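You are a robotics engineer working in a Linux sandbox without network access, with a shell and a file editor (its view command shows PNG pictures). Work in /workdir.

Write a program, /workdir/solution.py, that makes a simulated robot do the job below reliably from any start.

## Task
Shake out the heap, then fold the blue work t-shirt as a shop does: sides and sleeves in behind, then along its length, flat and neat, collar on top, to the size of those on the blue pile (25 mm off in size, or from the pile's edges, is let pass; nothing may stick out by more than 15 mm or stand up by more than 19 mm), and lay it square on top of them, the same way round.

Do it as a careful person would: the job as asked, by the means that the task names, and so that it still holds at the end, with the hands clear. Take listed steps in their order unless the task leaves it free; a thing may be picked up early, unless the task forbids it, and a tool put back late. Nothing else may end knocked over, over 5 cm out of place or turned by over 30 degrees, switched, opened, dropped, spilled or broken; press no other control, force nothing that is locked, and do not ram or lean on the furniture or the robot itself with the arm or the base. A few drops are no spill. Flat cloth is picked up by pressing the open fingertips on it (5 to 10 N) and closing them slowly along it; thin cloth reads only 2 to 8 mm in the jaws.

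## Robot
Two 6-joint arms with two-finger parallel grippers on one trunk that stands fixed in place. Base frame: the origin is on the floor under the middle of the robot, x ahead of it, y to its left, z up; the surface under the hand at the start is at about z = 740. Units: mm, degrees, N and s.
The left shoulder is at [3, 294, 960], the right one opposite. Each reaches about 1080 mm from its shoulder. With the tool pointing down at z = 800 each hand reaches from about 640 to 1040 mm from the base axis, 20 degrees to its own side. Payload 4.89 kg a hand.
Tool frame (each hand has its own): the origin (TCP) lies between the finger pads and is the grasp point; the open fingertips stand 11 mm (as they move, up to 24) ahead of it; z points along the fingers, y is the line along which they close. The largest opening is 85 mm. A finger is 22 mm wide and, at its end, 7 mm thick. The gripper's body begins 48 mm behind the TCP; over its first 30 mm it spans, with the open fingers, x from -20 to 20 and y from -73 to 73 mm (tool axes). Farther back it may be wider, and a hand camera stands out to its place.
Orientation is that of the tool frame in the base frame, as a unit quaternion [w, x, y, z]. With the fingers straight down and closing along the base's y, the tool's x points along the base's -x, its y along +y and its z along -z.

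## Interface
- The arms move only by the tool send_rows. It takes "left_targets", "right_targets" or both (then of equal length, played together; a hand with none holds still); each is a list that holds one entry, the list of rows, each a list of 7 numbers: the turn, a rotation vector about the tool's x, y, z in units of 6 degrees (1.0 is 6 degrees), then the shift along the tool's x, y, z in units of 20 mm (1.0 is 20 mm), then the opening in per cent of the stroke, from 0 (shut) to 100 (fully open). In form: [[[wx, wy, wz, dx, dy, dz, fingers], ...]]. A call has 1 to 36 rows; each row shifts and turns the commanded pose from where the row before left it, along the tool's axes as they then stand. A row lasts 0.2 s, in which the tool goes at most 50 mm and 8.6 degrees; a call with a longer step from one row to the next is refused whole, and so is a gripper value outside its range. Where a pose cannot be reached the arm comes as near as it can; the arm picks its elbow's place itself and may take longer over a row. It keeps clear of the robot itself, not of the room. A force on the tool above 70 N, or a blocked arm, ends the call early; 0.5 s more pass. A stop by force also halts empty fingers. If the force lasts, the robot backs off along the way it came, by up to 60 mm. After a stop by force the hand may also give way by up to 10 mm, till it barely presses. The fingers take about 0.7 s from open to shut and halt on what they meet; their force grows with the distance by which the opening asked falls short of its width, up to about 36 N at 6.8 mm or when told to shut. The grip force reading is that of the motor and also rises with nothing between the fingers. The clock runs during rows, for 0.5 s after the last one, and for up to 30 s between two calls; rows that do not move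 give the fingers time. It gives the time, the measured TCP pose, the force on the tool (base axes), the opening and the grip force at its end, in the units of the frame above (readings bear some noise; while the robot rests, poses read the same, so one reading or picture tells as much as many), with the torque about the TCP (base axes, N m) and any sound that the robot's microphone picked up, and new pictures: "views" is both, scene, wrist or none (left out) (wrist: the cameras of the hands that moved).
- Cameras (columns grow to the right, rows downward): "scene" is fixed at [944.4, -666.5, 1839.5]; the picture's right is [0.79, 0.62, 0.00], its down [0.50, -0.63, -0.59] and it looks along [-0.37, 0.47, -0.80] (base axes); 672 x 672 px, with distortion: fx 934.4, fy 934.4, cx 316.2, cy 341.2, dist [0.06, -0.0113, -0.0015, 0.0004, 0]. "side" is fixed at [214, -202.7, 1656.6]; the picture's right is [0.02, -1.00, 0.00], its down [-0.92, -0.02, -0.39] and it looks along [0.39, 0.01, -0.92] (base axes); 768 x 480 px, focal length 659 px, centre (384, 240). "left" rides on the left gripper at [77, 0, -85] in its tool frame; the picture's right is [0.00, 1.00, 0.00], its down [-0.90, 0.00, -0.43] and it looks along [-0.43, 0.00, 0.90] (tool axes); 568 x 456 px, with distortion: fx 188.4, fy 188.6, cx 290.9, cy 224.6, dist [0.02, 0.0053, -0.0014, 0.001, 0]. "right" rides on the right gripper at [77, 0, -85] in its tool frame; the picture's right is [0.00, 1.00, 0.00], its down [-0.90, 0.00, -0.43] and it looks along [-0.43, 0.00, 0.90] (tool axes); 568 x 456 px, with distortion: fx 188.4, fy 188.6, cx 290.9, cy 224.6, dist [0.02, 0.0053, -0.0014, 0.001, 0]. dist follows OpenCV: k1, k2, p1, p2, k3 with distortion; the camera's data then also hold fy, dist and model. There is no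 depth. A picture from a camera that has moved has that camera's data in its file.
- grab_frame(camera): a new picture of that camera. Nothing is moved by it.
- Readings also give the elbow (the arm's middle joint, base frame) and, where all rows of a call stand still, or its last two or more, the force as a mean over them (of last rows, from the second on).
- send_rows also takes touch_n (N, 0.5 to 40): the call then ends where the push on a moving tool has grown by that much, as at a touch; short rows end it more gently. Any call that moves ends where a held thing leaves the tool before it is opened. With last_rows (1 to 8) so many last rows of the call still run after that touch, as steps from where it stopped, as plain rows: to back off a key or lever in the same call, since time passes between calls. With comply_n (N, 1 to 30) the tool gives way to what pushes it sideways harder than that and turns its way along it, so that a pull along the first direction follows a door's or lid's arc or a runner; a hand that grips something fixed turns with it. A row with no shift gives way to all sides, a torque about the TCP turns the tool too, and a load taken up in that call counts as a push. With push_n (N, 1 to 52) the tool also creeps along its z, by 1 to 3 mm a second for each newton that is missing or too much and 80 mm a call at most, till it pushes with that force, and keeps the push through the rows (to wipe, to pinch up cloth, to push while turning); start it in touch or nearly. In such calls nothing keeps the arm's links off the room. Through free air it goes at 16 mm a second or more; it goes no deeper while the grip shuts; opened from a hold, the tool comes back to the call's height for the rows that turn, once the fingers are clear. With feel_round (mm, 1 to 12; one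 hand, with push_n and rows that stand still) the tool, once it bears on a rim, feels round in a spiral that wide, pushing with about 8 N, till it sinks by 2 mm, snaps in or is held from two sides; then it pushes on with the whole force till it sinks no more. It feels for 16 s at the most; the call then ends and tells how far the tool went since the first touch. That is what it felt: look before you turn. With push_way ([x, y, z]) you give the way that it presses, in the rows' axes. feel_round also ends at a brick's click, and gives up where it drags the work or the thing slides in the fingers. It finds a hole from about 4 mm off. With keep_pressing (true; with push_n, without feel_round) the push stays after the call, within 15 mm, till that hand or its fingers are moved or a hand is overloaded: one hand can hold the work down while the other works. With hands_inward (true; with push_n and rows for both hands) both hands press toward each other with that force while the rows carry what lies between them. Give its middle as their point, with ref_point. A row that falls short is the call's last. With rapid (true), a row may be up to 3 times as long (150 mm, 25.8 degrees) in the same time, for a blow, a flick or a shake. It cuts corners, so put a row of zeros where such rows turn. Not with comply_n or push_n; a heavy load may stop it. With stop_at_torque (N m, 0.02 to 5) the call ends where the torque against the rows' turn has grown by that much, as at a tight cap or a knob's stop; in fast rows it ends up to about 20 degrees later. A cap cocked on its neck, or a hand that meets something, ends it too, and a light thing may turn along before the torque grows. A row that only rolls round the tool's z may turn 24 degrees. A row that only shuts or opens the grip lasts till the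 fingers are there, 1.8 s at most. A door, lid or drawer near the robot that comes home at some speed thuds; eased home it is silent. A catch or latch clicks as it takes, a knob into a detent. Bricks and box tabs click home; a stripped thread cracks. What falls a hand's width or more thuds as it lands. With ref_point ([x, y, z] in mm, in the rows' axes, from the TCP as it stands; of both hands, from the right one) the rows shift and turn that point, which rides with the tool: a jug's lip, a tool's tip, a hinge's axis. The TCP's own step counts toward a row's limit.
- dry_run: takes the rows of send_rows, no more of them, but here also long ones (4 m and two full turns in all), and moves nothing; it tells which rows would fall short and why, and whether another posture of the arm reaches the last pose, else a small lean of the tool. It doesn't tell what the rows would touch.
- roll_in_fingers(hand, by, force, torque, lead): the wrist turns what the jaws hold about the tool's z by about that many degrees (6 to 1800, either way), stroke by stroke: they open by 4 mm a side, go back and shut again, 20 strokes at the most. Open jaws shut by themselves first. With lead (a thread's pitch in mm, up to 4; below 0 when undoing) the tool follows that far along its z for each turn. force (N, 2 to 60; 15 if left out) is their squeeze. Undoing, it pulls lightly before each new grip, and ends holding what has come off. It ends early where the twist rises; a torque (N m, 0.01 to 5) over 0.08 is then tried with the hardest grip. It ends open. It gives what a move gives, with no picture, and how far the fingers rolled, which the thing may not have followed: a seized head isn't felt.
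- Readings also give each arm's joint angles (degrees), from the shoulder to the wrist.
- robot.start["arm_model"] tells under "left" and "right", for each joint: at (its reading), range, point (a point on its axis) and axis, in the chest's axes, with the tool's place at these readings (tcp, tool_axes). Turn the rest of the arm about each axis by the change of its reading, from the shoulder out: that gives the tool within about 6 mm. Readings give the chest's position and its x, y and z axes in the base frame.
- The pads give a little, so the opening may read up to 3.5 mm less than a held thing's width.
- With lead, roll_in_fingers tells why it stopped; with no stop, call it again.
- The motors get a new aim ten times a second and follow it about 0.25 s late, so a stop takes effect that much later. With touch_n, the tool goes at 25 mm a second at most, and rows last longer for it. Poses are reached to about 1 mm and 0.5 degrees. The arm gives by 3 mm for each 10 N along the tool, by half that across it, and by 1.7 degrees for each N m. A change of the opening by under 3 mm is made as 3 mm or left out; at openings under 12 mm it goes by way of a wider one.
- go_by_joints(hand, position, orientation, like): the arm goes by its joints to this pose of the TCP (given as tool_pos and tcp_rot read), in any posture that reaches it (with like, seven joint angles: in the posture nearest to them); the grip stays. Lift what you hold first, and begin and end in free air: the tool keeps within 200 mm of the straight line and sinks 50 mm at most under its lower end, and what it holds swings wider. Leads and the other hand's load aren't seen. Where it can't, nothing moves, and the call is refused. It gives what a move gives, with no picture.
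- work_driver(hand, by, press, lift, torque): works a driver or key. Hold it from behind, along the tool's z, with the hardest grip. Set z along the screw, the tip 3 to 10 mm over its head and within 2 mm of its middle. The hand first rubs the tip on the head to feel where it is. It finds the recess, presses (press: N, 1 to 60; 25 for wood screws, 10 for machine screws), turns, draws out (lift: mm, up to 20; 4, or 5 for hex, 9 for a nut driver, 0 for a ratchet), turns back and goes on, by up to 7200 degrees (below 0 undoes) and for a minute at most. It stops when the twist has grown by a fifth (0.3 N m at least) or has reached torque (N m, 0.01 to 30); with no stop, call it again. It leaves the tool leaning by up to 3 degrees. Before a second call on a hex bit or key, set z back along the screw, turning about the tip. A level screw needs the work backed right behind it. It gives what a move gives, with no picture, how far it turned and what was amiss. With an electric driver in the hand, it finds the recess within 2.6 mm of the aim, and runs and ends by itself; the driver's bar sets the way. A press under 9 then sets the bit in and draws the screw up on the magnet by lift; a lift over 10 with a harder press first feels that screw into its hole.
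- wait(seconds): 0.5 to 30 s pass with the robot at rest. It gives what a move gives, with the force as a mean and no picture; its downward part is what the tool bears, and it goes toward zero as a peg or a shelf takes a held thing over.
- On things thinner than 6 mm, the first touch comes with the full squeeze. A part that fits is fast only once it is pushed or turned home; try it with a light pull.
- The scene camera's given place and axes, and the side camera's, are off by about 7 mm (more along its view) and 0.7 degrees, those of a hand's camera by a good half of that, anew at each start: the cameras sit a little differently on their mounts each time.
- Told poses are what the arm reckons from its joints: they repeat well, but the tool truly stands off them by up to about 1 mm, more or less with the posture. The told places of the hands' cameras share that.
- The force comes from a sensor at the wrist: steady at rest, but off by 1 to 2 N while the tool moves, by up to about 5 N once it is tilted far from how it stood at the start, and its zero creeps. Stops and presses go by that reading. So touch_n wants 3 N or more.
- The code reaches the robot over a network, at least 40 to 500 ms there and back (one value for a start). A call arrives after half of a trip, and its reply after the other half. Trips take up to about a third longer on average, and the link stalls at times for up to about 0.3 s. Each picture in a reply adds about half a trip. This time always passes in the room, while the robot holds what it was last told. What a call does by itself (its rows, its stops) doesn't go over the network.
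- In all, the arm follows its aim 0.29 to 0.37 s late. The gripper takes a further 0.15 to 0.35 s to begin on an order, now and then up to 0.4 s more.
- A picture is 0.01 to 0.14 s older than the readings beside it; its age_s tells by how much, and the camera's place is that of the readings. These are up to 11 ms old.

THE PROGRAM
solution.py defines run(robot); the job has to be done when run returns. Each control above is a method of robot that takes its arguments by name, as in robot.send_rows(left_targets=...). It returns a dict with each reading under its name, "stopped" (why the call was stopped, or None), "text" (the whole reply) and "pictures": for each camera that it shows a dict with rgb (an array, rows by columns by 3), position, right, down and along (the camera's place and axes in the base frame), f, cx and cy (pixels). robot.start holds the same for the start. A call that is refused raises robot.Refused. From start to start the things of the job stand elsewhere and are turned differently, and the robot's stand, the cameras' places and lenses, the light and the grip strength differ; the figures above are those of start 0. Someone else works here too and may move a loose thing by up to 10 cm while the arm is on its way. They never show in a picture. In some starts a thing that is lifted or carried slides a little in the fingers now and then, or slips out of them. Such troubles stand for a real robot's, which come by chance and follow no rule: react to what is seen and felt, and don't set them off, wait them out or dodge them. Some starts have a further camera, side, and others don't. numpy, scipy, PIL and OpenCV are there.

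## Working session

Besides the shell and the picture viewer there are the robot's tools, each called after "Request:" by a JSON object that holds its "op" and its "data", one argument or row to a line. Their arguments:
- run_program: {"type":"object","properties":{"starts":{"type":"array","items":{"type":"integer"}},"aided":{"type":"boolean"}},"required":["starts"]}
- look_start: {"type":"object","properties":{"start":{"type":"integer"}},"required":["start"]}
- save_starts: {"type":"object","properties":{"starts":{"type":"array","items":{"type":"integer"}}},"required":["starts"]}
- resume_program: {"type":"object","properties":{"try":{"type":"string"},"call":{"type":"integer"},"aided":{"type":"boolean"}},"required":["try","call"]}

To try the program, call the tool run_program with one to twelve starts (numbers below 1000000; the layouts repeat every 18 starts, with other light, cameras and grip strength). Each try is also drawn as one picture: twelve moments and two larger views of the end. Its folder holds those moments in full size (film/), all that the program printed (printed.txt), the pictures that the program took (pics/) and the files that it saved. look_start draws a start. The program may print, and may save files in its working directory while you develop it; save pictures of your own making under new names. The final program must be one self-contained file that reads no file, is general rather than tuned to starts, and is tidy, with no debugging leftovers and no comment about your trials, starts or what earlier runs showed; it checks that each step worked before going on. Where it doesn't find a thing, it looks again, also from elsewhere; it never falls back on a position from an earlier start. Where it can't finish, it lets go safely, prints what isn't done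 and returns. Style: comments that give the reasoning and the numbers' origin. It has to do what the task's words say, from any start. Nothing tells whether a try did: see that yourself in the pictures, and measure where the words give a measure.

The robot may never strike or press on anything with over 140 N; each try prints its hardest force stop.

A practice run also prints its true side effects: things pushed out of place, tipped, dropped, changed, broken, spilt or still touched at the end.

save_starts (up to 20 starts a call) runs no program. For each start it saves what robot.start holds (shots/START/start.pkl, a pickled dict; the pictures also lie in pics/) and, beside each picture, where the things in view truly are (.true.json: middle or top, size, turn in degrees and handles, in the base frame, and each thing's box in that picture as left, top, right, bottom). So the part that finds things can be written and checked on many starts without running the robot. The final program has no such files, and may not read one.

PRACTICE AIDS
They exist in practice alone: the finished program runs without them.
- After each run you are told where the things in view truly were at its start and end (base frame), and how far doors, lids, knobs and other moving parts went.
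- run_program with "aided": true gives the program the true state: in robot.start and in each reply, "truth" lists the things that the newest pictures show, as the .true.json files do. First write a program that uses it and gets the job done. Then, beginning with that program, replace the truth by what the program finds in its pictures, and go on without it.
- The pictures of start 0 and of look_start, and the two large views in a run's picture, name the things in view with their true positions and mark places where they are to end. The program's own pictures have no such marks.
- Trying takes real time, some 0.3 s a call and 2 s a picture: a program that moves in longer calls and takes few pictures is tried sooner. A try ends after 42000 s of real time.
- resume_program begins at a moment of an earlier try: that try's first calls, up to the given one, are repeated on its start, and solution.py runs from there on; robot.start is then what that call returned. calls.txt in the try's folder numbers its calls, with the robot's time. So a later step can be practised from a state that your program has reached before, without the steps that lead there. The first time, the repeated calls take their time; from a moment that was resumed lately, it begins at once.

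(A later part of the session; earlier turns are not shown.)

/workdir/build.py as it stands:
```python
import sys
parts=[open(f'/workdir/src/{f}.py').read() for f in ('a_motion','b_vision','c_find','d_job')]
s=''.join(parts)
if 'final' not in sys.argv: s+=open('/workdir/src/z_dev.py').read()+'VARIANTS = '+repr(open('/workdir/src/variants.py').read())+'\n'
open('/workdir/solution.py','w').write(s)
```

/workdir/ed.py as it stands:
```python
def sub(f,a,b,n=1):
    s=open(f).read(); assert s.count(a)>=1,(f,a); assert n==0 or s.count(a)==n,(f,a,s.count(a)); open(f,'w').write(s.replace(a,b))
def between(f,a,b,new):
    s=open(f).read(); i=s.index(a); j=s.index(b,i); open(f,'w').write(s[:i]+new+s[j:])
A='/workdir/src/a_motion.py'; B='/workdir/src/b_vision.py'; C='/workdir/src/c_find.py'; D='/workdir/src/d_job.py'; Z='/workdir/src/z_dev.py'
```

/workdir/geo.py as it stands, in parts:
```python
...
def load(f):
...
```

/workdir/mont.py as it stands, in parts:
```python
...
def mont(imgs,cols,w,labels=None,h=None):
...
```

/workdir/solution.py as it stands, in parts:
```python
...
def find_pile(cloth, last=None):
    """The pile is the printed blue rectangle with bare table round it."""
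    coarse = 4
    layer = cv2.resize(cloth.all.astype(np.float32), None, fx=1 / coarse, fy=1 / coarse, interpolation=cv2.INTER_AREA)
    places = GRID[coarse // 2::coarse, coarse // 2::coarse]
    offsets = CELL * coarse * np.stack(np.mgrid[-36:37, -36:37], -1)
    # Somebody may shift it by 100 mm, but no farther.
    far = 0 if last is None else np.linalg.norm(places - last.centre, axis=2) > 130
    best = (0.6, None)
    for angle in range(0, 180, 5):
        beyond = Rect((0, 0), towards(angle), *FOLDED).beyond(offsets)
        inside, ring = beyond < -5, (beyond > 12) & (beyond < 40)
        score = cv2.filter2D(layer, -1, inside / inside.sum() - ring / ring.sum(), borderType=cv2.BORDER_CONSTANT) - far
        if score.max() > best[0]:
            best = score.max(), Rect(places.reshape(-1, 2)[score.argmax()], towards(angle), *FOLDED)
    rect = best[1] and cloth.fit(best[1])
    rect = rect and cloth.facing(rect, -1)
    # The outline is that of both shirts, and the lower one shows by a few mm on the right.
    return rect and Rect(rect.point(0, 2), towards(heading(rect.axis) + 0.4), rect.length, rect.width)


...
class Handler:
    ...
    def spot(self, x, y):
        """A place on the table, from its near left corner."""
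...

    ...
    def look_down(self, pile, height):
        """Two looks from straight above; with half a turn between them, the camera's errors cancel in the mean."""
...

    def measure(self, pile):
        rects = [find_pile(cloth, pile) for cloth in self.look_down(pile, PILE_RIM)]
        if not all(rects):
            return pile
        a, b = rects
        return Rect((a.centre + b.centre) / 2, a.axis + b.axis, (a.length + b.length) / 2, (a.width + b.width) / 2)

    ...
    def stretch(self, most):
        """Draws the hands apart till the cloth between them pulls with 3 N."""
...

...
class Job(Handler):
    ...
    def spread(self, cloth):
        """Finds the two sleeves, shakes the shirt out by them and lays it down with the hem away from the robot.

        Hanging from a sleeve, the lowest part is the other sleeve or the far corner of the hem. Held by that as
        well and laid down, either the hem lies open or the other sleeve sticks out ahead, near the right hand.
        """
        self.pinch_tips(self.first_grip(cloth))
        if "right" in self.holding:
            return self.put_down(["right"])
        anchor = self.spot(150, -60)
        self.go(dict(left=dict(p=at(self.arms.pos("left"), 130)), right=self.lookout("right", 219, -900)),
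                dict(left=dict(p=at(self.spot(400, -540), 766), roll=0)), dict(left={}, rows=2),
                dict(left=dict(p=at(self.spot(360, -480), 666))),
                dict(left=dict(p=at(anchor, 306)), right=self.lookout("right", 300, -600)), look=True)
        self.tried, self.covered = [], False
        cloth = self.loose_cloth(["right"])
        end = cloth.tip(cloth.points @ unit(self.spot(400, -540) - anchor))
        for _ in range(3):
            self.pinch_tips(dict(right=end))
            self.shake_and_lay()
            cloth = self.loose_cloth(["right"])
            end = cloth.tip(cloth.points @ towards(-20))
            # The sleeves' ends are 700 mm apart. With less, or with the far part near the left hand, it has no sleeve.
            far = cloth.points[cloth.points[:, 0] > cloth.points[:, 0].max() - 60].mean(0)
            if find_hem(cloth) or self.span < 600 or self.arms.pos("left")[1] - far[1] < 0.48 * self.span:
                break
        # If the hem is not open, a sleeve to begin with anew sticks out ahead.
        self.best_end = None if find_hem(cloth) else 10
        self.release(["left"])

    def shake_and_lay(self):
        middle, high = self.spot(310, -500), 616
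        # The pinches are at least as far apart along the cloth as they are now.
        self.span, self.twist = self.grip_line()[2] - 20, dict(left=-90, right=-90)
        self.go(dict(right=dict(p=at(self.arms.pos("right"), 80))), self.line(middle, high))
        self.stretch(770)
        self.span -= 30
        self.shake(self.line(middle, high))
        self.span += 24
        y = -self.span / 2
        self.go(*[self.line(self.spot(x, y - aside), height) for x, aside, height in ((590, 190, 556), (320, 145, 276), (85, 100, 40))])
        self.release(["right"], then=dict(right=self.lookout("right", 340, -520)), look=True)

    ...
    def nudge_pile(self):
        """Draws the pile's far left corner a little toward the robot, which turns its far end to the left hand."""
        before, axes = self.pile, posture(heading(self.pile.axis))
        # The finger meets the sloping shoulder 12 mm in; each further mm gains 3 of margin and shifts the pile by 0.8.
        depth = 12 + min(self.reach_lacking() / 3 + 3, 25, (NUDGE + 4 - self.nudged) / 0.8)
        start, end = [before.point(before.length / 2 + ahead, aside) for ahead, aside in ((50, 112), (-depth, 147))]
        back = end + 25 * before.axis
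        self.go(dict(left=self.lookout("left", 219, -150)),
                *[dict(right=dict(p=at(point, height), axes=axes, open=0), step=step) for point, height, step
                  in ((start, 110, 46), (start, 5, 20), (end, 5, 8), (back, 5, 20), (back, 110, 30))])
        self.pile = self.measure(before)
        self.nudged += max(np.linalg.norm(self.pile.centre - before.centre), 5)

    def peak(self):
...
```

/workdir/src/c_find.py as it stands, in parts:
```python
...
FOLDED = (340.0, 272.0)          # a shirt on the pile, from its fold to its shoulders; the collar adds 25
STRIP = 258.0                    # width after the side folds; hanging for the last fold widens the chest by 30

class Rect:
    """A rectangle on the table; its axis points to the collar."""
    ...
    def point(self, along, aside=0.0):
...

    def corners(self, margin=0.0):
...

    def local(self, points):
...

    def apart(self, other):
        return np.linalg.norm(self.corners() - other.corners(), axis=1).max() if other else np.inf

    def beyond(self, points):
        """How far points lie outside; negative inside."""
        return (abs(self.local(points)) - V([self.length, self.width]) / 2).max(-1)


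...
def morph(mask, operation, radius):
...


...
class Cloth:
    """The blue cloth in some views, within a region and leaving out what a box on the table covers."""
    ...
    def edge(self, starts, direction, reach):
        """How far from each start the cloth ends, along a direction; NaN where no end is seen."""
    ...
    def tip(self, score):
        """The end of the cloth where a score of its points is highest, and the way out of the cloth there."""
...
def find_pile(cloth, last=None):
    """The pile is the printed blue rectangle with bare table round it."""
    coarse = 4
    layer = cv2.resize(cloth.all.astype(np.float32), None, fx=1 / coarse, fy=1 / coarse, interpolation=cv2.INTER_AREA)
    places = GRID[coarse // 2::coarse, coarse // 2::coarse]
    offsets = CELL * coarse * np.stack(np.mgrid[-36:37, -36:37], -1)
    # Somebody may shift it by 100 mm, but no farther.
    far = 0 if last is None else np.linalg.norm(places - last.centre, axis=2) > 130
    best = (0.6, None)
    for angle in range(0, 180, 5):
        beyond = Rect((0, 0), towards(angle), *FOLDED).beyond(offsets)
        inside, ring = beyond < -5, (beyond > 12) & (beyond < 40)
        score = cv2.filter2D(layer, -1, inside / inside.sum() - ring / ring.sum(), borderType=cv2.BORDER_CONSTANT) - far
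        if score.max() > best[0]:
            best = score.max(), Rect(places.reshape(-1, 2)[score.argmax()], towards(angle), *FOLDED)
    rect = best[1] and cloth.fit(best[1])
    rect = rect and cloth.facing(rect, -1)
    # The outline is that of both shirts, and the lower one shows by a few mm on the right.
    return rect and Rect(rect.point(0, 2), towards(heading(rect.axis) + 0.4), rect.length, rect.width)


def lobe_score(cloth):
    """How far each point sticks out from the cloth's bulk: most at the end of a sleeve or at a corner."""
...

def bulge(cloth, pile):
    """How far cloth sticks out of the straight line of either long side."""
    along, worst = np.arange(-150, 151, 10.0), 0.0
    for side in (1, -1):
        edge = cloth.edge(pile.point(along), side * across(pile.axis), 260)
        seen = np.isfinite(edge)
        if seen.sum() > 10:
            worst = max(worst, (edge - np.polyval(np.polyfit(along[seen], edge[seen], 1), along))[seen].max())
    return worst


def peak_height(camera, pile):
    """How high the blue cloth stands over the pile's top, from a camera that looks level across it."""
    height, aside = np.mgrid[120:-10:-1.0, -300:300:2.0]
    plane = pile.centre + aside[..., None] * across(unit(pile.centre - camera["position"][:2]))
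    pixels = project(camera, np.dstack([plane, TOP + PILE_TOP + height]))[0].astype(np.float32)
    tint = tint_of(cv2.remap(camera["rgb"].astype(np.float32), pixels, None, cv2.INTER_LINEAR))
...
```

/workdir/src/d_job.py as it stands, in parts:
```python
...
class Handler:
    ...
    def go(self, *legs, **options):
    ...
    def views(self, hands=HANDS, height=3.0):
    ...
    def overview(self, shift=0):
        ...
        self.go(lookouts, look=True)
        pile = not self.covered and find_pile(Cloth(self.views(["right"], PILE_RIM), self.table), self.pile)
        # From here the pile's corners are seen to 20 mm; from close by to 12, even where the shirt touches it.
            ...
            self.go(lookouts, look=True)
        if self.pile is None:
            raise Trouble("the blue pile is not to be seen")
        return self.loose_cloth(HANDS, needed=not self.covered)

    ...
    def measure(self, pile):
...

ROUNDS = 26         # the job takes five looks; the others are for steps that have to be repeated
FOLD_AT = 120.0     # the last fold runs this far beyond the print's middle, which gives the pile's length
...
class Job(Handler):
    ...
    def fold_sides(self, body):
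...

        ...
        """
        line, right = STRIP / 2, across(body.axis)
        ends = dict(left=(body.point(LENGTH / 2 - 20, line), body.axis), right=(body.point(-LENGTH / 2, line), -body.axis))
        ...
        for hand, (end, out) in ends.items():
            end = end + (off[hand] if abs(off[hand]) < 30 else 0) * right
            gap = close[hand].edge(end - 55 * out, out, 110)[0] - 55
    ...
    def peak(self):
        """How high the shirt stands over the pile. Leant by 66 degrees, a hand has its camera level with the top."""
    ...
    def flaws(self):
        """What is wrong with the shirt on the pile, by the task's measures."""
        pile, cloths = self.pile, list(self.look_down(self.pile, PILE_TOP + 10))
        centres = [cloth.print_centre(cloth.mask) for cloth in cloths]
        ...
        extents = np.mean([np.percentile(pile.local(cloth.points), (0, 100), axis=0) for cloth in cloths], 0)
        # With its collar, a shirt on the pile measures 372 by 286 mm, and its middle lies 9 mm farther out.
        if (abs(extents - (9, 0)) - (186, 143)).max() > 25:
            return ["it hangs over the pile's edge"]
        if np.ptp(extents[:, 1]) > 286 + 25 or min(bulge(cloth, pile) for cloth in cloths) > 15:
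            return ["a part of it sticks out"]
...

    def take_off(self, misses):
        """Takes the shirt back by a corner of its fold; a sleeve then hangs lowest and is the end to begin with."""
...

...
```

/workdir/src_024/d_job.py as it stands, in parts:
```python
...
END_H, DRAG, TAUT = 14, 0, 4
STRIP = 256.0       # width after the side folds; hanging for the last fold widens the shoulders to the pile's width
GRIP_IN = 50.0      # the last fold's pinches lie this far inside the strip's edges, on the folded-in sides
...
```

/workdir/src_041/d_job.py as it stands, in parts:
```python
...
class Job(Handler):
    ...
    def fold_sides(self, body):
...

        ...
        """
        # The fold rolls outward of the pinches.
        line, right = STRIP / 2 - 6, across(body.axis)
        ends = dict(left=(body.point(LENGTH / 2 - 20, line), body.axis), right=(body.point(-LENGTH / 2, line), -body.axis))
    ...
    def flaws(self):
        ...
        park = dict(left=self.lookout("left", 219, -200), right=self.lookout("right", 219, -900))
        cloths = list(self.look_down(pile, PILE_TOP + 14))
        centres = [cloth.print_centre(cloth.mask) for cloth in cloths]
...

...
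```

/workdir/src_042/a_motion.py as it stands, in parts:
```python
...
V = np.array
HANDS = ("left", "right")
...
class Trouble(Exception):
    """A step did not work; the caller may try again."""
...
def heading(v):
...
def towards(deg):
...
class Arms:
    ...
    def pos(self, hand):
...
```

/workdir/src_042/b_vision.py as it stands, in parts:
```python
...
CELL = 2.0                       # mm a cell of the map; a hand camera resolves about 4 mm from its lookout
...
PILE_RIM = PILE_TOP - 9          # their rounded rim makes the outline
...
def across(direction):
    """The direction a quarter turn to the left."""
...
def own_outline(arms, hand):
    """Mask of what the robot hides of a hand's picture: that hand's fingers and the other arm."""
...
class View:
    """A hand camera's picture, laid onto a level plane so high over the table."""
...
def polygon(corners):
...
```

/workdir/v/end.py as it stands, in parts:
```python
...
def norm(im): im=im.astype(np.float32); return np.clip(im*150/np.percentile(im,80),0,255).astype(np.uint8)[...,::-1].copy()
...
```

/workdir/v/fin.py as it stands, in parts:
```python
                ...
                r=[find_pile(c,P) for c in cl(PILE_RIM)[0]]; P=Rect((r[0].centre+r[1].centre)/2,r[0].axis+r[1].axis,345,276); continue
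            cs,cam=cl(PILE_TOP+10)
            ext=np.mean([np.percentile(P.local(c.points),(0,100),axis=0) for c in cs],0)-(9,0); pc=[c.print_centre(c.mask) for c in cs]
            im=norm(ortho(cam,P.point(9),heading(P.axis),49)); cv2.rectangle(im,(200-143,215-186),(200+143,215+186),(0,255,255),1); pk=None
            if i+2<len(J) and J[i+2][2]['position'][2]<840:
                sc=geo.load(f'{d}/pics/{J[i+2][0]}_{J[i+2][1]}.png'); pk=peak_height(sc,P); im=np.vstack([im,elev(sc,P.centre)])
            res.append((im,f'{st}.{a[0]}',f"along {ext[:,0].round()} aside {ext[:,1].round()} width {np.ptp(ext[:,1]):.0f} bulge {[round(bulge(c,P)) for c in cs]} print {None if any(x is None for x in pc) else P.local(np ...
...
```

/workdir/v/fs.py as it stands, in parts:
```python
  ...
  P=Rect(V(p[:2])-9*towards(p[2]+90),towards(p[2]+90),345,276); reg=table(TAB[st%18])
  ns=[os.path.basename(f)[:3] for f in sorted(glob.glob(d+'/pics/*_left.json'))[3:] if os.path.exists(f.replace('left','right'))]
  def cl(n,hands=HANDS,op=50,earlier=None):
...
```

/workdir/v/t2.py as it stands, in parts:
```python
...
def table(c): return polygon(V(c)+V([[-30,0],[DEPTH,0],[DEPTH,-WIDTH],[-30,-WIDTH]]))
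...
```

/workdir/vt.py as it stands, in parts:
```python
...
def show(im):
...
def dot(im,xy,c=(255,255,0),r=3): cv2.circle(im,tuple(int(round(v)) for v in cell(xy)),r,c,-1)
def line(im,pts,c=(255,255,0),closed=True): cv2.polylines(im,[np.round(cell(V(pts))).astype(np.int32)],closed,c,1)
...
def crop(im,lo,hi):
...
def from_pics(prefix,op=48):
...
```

```bash
cd /workdir; cat > v/fg.py <<'E'
import sys,os; sys.path.insert(0,'/workdir')
from vt import *
from v.t2 import PIL,TAB,table
ims=[];lab=[]
for d in sorted(sum([glob.glob(f'/workdir/runs/{r}_start*') for r in sys.argv[1].split(',')],[])):
  name=d.split('/')[-1]; st=int(name.split('start')[1]); p=PIL[st%18]
  if sys.argv[2:] and str(st%18) not in sys.argv[2:]: continue
  P=Rect(V(p[:2])-7*towards(p[2]+90),towards(p[2]+90),345,276); reg=table(TAB[st%18])
  if not os.path.exists(d+'/pics/002_left.png'): continue
  A=from_pics(f'{name}/pics/002',50)
  if A.pos('left')[2]<1250: continue
  vs=[View(A.last['pictures'][h],own_outline(A,h),3) for h in HANDS]; c=Cloth(vs,reg,P); sc=lobe_score(c); tip,out=c.tip(sc)
  tr=V(pickle.load(open(glob.glob(f'/workdir/runs/01[78]_start{st%18}/b.pkl')[0],'rb'))['truth'][0]['own_corners'])[:,:2]
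  e=np.linalg.norm(tr-tip,axis=1); m=(round(sc.max()),round(sc[np.linalg.norm(c.points-tip,axis=1)>70].max()))
  print(f'{st}/{st%18}:{e.argmin()}({e.min():.0f}) {m[0]}-{m[1]}',end='  ')
  if e.argmin()!=2 or m[0]-m[1]<10:
    im=np.ascontiguousarray((vs[0].rgb+vs[1].rgb)*.65); im[c.mask^morph(c.mask,cv2.MORPH_ERODE,2)]=(255,0,0); dot(im,tip,(0,255,0),2); dot(im,tr[2],(255,0,255),2); line(im,P.corners()); m=c.points.mean(0)
    ims.append(show(crop(im,m-200,m+200))); lab.append(st)
if ims: cv2.imwrite('/workdir/v/a.png',mont(ims,min(len(ims),5),300,lab))
E
python v/fg.py 038,039,040,041,042; ls runs/042_start143/pics | grep png | head -24 | tr '\n' ' '
```

```text
105/15:2(21) 108-73  107/17:2(27) 110-74  72/0:2(20) 112-74  74/2:2(21) 108-75  77/5:2(20) 103-74  83/11:2(28) 96-72  84/12:2(24) 93-69  88/16:2(25) 108-76  92/2:2(20) 109-75  96/6:2(24) 100-65  97/7:2(18) 103-75  99/9:2(19) 110-64  108/0:2(18) 108-77  109/1:2(23) 104-76  111/3:2(23) 101-71  112/4:2(16) 99-68  113/5:2(13) 106-72  114/6:2(16) 100-74  115/7:2(14) 97-70  117/9:2(10) 111-59  118/10:2(21) 110-79  121/13:2(22) 110-79  123/15:2(19) 106-75  125/17:2(22) 112-71  127/1:2(17) 104-78  128/2:2(19) 108-77  130/4:2(13) 104-71  132/6:2(20) 96-68  133/7:2(18) 104-71  134/8:2(24) 104-70  137/11:2(26) 92-65  138/12:2(18) 91-67  139/13:2(19) 98-77  140/14:2(16) 102-72  142/16:2(24) 106-75  143/17:2(19) 113-68  000_left.png 000_right.png 000_scene.png 000_side.png 001_left.png 001_right.png 002_left.png 002_right.png 004_right.png 005_right.png 007_left.png 007_right.png 008_left.png 016_left.png 016_right.png 017_right.png 029_right.png 031_right.png 043_right.png 046_left.png 046_right.png 048_right.png 049_right.png 051_left.png 
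```

View /workdir/v/a.png

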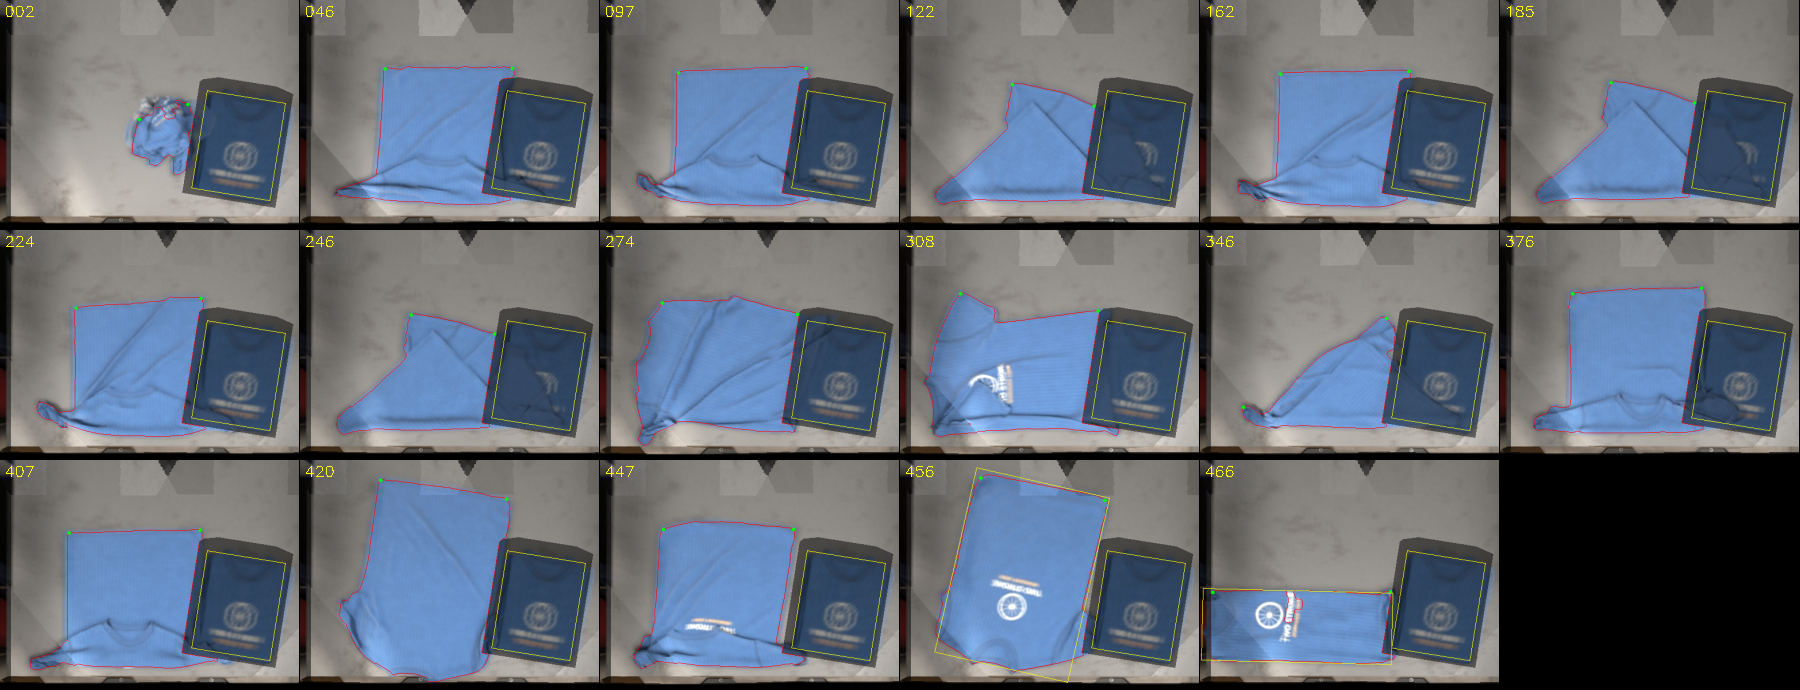

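```bash
cd /workdir; sed -i "s/if i+2<len(J) and J\[i+2\]\[2\]\['position'\]\[2\]<840:/k=[x for x in J[i+2:i+4] if x[2]['position'][2]<840]\n            if k:/; s/{J\[i+2\]\[0\]}_{J\[i+2\]\[1\]}/{k[0][0]}_{k[0][1]}/" v/fin.py; sed -i 's/-(9,0)/-(7,0)/; s/P.point(9)/P.point(7)/g' v/fin.py; LAST=1 C=5 W=340 python v/fin.py 042 128 130 132 133 137 138 139 140 142 | grep 140
```

```text
140.154 along [-189.  200.] aside [-148.  147.] width 294 bulge [3, 3] print [-63.  -2.] peak 42.0 pile off [-2. -1.] -0.1
```

View /workdir/v/e.png

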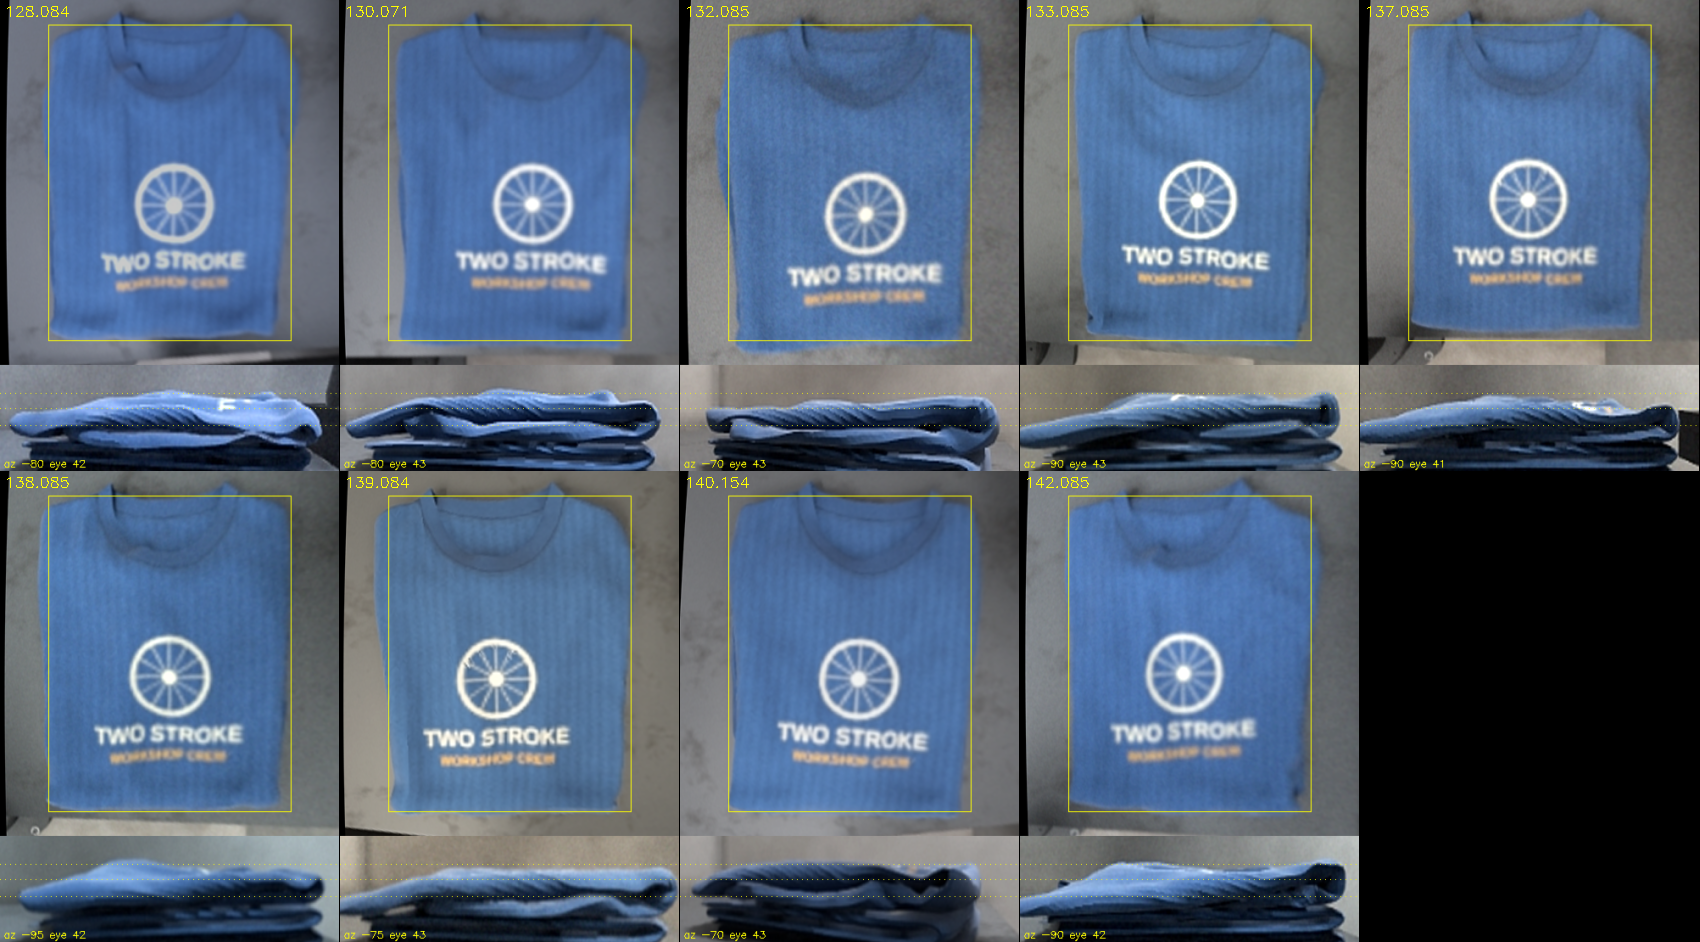

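```bash
cd /workdir; python - <<'E'
from ed import *
between(D,'''        pile = not self.covered and find_pile(''','''        if self.pile is None:
            raise''','''        top = Cloth(self.views(["right"], PILE_RIM), self.table)
        # The loose shirt may blur the pile's outline, so only bare table in its place shows that it was moved.
        # From here its edges are seen to about 12 mm.
        if self.pile is None or (polygon(self.pile.corners(-12)) & top.seen & ~top.all).sum() * CELL ** 2 > 2000:
            pile = find_pile(top, self.pile)
            if pile:
                self.pile = self.measure(pile)
                self.go(lookouts, look=True)
''')
between(C,'''    def apart(self, other):''','''    def beyond(self, points):''','')
sub(D,'''        line, right = STRIP / 2, across(body.axis)''','''        # The fold rolls outward of the pinches.
        line, right = STRIP / 2 - 5, across(body.axis)''')
sub(D,'501','495',2); sub(C,'STRIP = 258.0','STRIP = 256.0')
sub(D,'abs(off[hand]) < 30','abs(off[hand]) < 45')
sub(C,'heading(rect.axis) + 0.4','heading(rect.axis) + 0.7')
sub(D,'9 mm farther out','7 mm farther out'); sub(D,'extents - (9, 0)','extents - (7, 0)')
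sub(D,'PILE_TOP + 10))','PILE_TOP + 14))')
between(C,'''def bulge(cloth, pile):''','''def peak_height(''','''def long_sides(cloth, pile):
    """The width of the cloth on the pile, and how far any of it sticks out of the straight line of either side."""
    along = np.arange(-150, 151, 10.0)
    edges = V([cloth.edge(pile.point(along), side * across(pile.axis), 260) for side in (1, -1)])
    seen = np.isfinite(edges).all(0)
    if seen.sum() < 10:
        raise Trouble("the sides of the pile are not to be seen")
    along, edges = along[seen], edges[:, seen]
    return np.percentile(edges.sum(0), 85), max((edge - np.polyval(np.polyfit(along, edge, 1), along)).max() for edge in edges)


''')
between(D,'''        if np.ptp(extents[:, 1]) > 286''','''    def take_off(''','''        width, bulge = np.mean([long_sides(cloth, pile) for cloth in cloths], 0)
        if width > 286 + 25 or bulge > 15:
            return ["it is too wide, or a part of it sticks out"]
        # Its top lies 28 mm over the pile, which is twice the mean height of its plies.
        return [] if abs(self.peak() - 28) <= 19 else ["it does not lie flat on the pile"]

''')
sub(D,"Its top lies 28 mm over the pile, which is twice the mean height of its plies.","Eight to ten plies of 3 mm put its top about 28 mm over the pile.")
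sub(D,'ROUNDS = 26 ','ROUNDS = 22 ')
E
cat >> vt.py <<'E'
def bulge(c,P):
    try: return long_sides(c,P)[1]
    except Trouble: return -1
E
cat > v/mv.py <<'E'
import sys,os; sys.path.insert(0,'/workdir')
from vt import *
from v.t2 import PIL,TAB,table
for d in sorted(sum([glob.glob(f'/workdir/runs/{r}_start*') for r in sys.argv[1].split(',')],[])):
  name=d.split('/')[-1]; st=int(name.split('start')[1]); p=PIL[st%18]; out=[]
  if st%18==7: continue
  P=Rect(V(p[:2])-7*towards(p[2]+90),towards(p[2]+90),346,278); reg=table(TAB[st%18])
  for f in sorted(glob.glob(d+'/pics/*_left.json'))[2:22]:
    if not os.path.exists(f.replace('left','right')): continue
    A=from_pics(f'{name}/pics/{os.path.basename(f)[:3]}',50)
    if min(A.pos(h)[2] for h in HANDS)<1250: continue
    top=Cloth([View(A.last['pictures']['right'],own_outline(A,'right'),PILE_RIM)],reg)
    out.append([(polygon(P.corners(-12)+s)&top.seen&~top.all).sum()*4 for s in ((0,0),(25,0),(-25,0),(0,-25))])
  print(st,np.max(out,0)[0],np.min(out,0)[1:],end='; ')
E
python v/mv.py 041,042; sed -i 's/cl(PILE_TOP+10)/cl(PILE_TOP+14)/; s/heading(P.axis),49)/heading(P.axis),53)/' v/fin.py; python v/fin.py 042 127 134 132 | cut -c1-80
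```

```text
108 3560 [1652    0  108]; 109 416 [  8 500 728]; 111 328 [2744  212 1740]; 112 164 [ 172 2652 3060]; 113 392 [ 240    8 1976]; 114 464 [  84  300 1472]; 117 648 [272  68 900]; 118 244 [  16 2412 2472]; 121 372 [4056  376 3288]; 123 100 [   0 3068 4236]; 125 1952 [1232   68 3084]; 127 196 [  44 1512 2764]; 128 444 [  24 1876 3012]; 130 252 [   0 3156 1604]; 132 184 [   0  528 2260]; 134 264 [  8 768 700]; 137 404 [  60 3352 4884]; 138 884 [ 448  184 1796]; 139 696 [ 200  676 2944]; 140 96 [ 252 1880 3132]; 142 120 [  32 2848 3088]; 143 1084 [5928  124 3940]; 127.087 along [-192.  193.] aside [-147.  156.] width 303 bulge [4, 4] print [-6
127.173 along [-203.  211.] aside [-162.  141.] width 303 bulge [8, 9] print [-8
127.298 along [-188.  194.] aside [-156.  147.] width 304 bulge [3, 3] print [-6
132.085 along [-197.  192.] aside [-154.  154.] width 308 bulge [8, 8] print [-7
134.083 along [-191.  196.] aside [-156.  153.] width 309 bulge [5, 6] print [-7
134.157 along [-192.  198.] aside [-154.  156.] width 309 bulge [5, 5] print [-7
134.227 along [-190.  194.] aside [-146.  154.] width 300 bulge [3, 3] print [-7
134.296 along [-190.  198.] aside [-156.  152.] width 309 bulge [3, 5] print [-7
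```

```bash
cd /workdir; python - <<'E'
from vt import *
from v.t2 import PIL,TAB,table
for st,pairs in ((143,['004 005','048 049','098 100','163 164','225 227','275 276','306 307','347 348','377 378','408 409']),(140,['130 131'])):
  p=PIL[st%18]; P=Rect(V(p[:2])-7*towards(p[2]+90),towards(p[2]+90),346,278)
  fs=[f[-13:-10] for f in sorted(glob.glob(f'runs/042_start{st}/pics/*_right.png'))]
  for pr in pairs:
    i=fs.index(pr[:3]); o=[]
    for n in fs[i:i+2]:
        A=from_pics(f'042_start{st}/pics/{n}',85); r=find_pile(Cloth([View(A.last['pictures']['right'],own_outline(A,'right'),PILE_RIM)],table(TAB[st%18])),P)
        o.append(r and (P.local(r.centre).round().tolist(),round(heading(r.axis)-heading(P.axis),1),round(r.length),round(r.width)))
    print(pr,o)
E
```

```text
004 005 [([1.0, -8.0], -0.7, 340, 270), ([-3.0, 7.0], -0.6, 342, 279)]
048 049 [([1.0, -8.0], -1.2, 341, 269), ([-58.0, 29.0], 98.0, 323, 277)]
098 100 [([1.0, -8.0], -1.2, 340, 269), ([-58.0, 33.0], 98.3, 331, 276)]
163 164 [([1.0, -8.0], -1.3, 340, 269), ([-56.0, 35.0], 96.2, 328, 272)]
225 227 [([1.0, -8.0], -1.3, 340, 269), ([-57.0, 33.0], 97.6, 331, 274)]
275 276 [([1.0, -7.0], -1.4, 342, 271), ([33.0, 30.0], 86.6, 333, 269)]
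306 307 [([1.0, -8.0], -1.3, 341, 269), ([32.0, 30.0], 87.3, 334, 268)]
347 348 [([0.0, -2.0], -1.1, 341, 280), ([-4.0, 7.0], -1.0, 341, 280)]
377 378 [([0.0, -8.0], -1.4, 341, 268), ([-48.0, 33.0], 89.5, 333, 257)]
408 409 [([-0.0, -2.0], -1.7, 341, 281), ([-5.0, 12.0], -1.2, 342, 292)]
130 131 [([-0.0, 10.0], -2.1, 342, 283), ([-3.0, 0.0], -2.1, 342, 282)]
```

```bash
cd /workdir; python - <<'E'
from ed import *
sub(D,'''        top = Cloth(self.views(["right"], PILE_RIM), self.table)
        # The loose shirt may blur the pile's outline, so only bare table in its place shows that it was moved.
        # From here its edges are seen to about 12 mm.
        if self.pile is None or (polygon(self.pile.corners(-12)) & top.seen & ~top.all).sum() * CELL ** 2 > 2000:
            pile = find_pile(top, self.pile)
            if pile:
                self.pile = self.measure(pile)
                self.go(lookouts, look=True)
''','''        top = Cloth(self.views(["right"], PILE_RIM), self.table)
        # The loose shirt may blur the pile's outline, so only bare table in its place shows that it was moved.
        # From here its edges are seen to about 12 mm.
        bare = (polygon(self.pile.corners(-12)) & top.seen & ~top.all).sum() * CELL ** 2 if self.pile else np.inf
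        pile = bare > 2000 and not self.covered and find_pile(top, self.pile)
        if pile:
            self.pile = self.measure(pile) or self.pile or pile
            self.go(lookouts, look=True)
''')
between(D,'''    def measure(self, pile):''','''        return Rect((a.centre''','''    def measure(self, pile):
        """The pile's rectangle to about 2 mm, or None unless both looks from above agree on it."""
        a, b = [find_pile(cloth, pile) for cloth in self.look_down(pile, PILE_RIM)]
        if not (a and b) or abs(a.corners() - b.corners()).max() > 40:
            return None
''')
sub(D,'''        self.pile = self.measure(before)
        self.nudged += max(np.linalg.norm(self.pile.centre - before.centre), 5)
''','''        after = self.measure(before)
        self.nudged += max(np.linalg.norm(after.centre - before.centre), 5) if after else 0.8 * (depth - 12)
        self.pile = after or before
''')
sub(C,'''    # Somebody may shift it by 100 mm, but no farther.''','''    # Somebody may shift it by 100 mm, but it is not turned round.''')
sub(C,'for angle in range(0, 180, 5):','for angle in np.arange(-30, 31, 5) + heading(last.axis) if last else range(0, 180, 5):')
E
python build.py; python fake.py 12 2 7 17; python build.py final; python - <<'E'
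import ast,builtins,re
s=open('/workdir/solution.py').read(); t=ast.parse(s)
names={n.id for n in ast.walk(t) if isinstance(n,ast.Name) and isinstance(n.ctx,ast.Load)}|{n.attr for n in ast.walk(t) if isinstance(n,ast.Attribute)}
defs={n.name for n in ast.walk(t) if isinstance(n,(ast.FunctionDef,ast.ClassDef))}|{n.id for n in ast.walk(t) if isinstance(n,ast.Name) and isinstance(n.ctx,ast.Store)}|{n.arg for n in ast.walk(t) if isinstance(n,ast.arg)}
print('unused',defs-names); print('undef',{n.id for n in ast.walk(t) if isinstance(n,ast.Name)}-defs-set(dir(builtins)))
print([i+1 for i,l in enumerate(s.split('\n')) if len(l)>128])
E
python v/ov.py 042_start127
```

```text
2 clock 223.5 flat [  90. -360.] -5
nudged -13.553302516774238
7 clock 223.7 flat [  45. -350.] -10
17 clock 218.9 flat [  15. -350.] -10
    shake_and_lay      NEAR right right row 2 ball 14 18 [   99.8 -1073.5  1573.3]
    shake_and_lay      NEAR right right row 1 ball 14 18 [   99.8 -1073.5  1573.3]
    shake_and_lay      NEAR right right row 0 ball 14 18 [   99.8 -1073.5  1573.3]
    fold_sides      NEAR left rack row 13 ball 27 24 [ 309.7   11.9 1127.2]
unused {'run', '_'}
undef {'ndimage', 'Rotation', 'optimize', 'np', 'trouble', 'distance', 'namedtuple', 'cv2', 'refusal'}
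[950]
corner [374. 544.] (372, 543)
002 37 hem False 97 -9 17 [106, 237, 118, 0] strip False flat False
026 64 hem False 152 4 19 [198, 237, 218, 106] strip False flat False
051 250 hem True 447 -4 14 [464, 469, 470, 469] strip False flat False
063 323 hem True 451 -8 23 [478, 474, 474, 473] strip False flat True
075 168 hem False 640 1 10 [672, 666, 667, 38] strip True flat False
101 59 hem False 142 -20 13 [150, 189, 187, 145] strip False flat False
132 234 hem True 416 -6 29 [434, 453, 458, 462] strip False flat False
143 313 hem True 434 -8 21 [469, 478, 476, 474] strip False flat True
153 162 hem False 652 -1 50 [662, 663, 554, 0] strip True flat False
183 90 hem False 238 -1 30 [258, 246, 252, 226] strip False flat False
202 126 hem False 202 23 24 [283, 421, 428, 298] strip False flat False
230 235 hem True 442 -2 8 [461, 461, 463, 466] strip False flat False
240 319 hem True 423 -9 8 [461, 476, 476, 474] strip False flat False
269 231 hem True 436 -1 13 [457, 455, 450, 445] strip False flat False
279 319 hem True 444 -8 26 [471, 475, 475, 473] strip False flat True
288 172 hem False 648 0 9 [679, 662, 669, 93] strip True flat False
```

View /workdir/v/a.png

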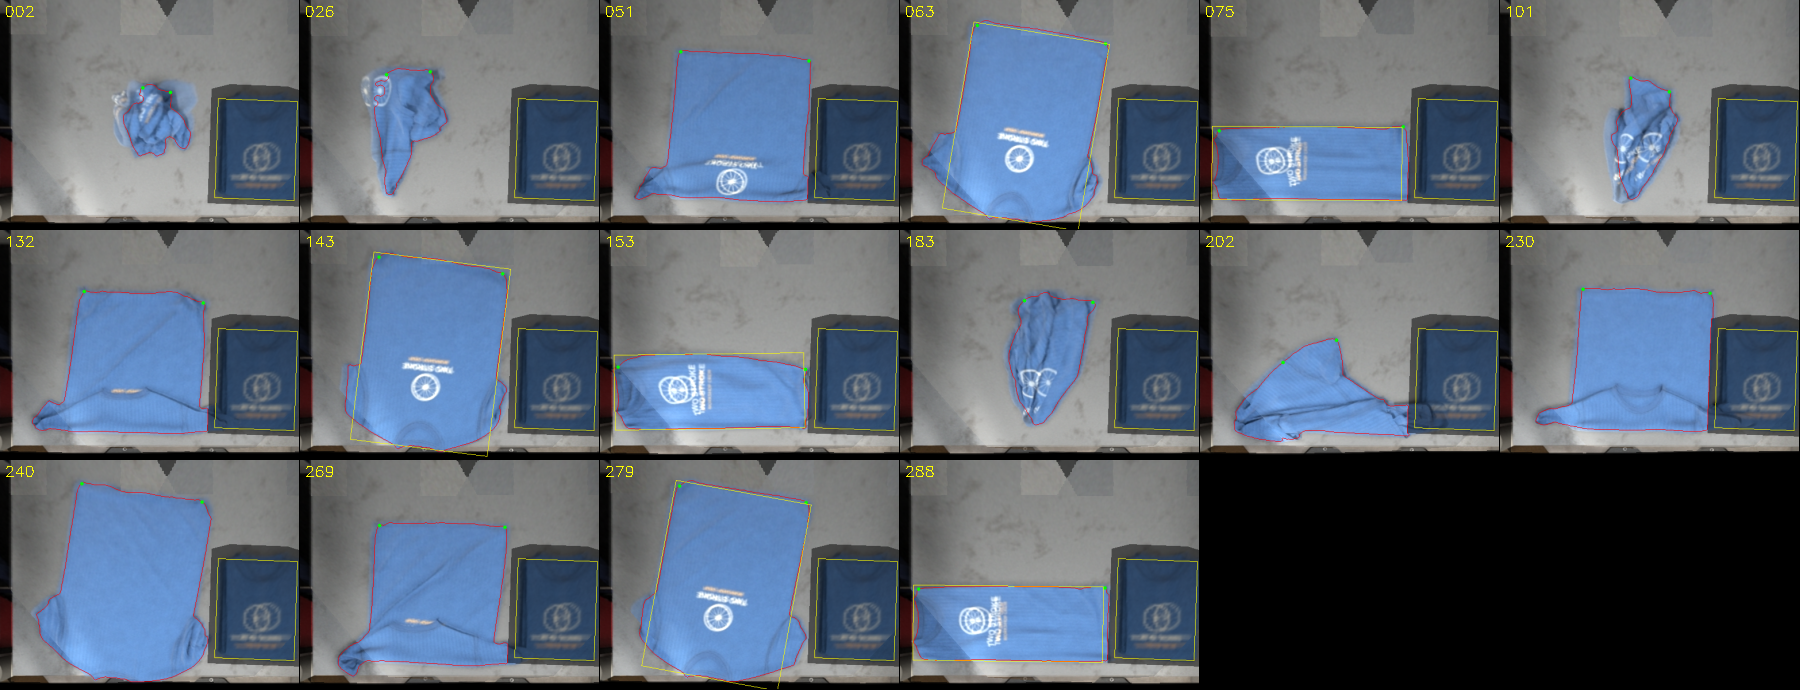

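```bash
cd /workdir; sed -n 950p solution.py; python - <<'E'
from ed import *
sub(D,'''        y = -self.span / 2
        self.go(*[self.line(self.spot(x, y - aside), height) for x, aside, height in ((590, 190, 556), (320, 145, 276), (85, 100, 40))])
''','''        # The hem lands first, far out; the left hand keeps off the rack there and comes nearer the table's edge later.
        self.go(*[self.line(self.spot(x, -aside - self.span / 2), height)
                  for x, aside, height in ((590, 190, 556), (320, 145, 276), (85, 100, 40))])
''')
sub(D,'''        self.stretch(770)
        self.span -= 30
''','''        # No two ends of the shirt are more than 770 mm apart. Some slack keeps the shake from tearing it out of the jaws.
        self.stretch(770)
        self.span -= 30
''')
sub(D,'''        anchor = self.spot(150, -60)
''','''        # The shirt is lifted till it hangs free, then lowered toward the near left, so that its lowest end lands first.
        anchor = self.spot(150, -60)
''')
s=open(A).read()
if not s.startswith('"""'):
    open(A,'w').write('''"""Shakes out a t-shirt, folds it as a shop does and lays it on the pile.

Each fold is made by lifting the shirt along the fold's line, so that what is to go behind hangs behind:
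  1. shake it out by its sleeves and lay it down with the hem open,
  2. hang it from the hem and lay it flat on its back,
  3. fold both sides and sleeves in behind,
  4. fold it along its length, onto the pile.
The hand cameras look before each step, and what they see decides the step, so a step that failed is repeated.
At the end the shirt is measured against the pile and, if need be, folded anew.
Units are mm, degrees and N. Heights count from the table's top.
"""
'''+s)
E
python build.py; python fake.py 12 3;  python build.py final; head -14 solution.py; grep -n -i 'trial\|start [0-9]\|run [0-9]\|debug\|earlier run' solution.py; cp -r src src_043
```

```text
        self.go(*[self.line(self.spot(x, y - aside), height) for x, aside, height in ((590, 190, 556), (320, 145, 276), (85, 100, 40))])
3 clock 221.1 flat [  15. -350.] -10
"""Shakes out a t-shirt, folds it as a shop does and lays it on the pile.

Each fold is made by lifting the shirt along the fold's line, so that what is to go behind hangs behind:
  1. shake it out by its sleeves and lay it down with the hem open,
  2. hang it from the hem and lay it flat on its back,
  3. fold both sides and sleeves in behind,
  4. fold it along its length, onto the pile.
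The hand cameras look before each step, and what they see decides the step, so a step that failed is repeated.
At the end the shirt is measured against the pile and, if need be, folded anew.
Units are mm, degrees and N. Heights count from the table's top.
"""
from collections import namedtuple

import cv2
```

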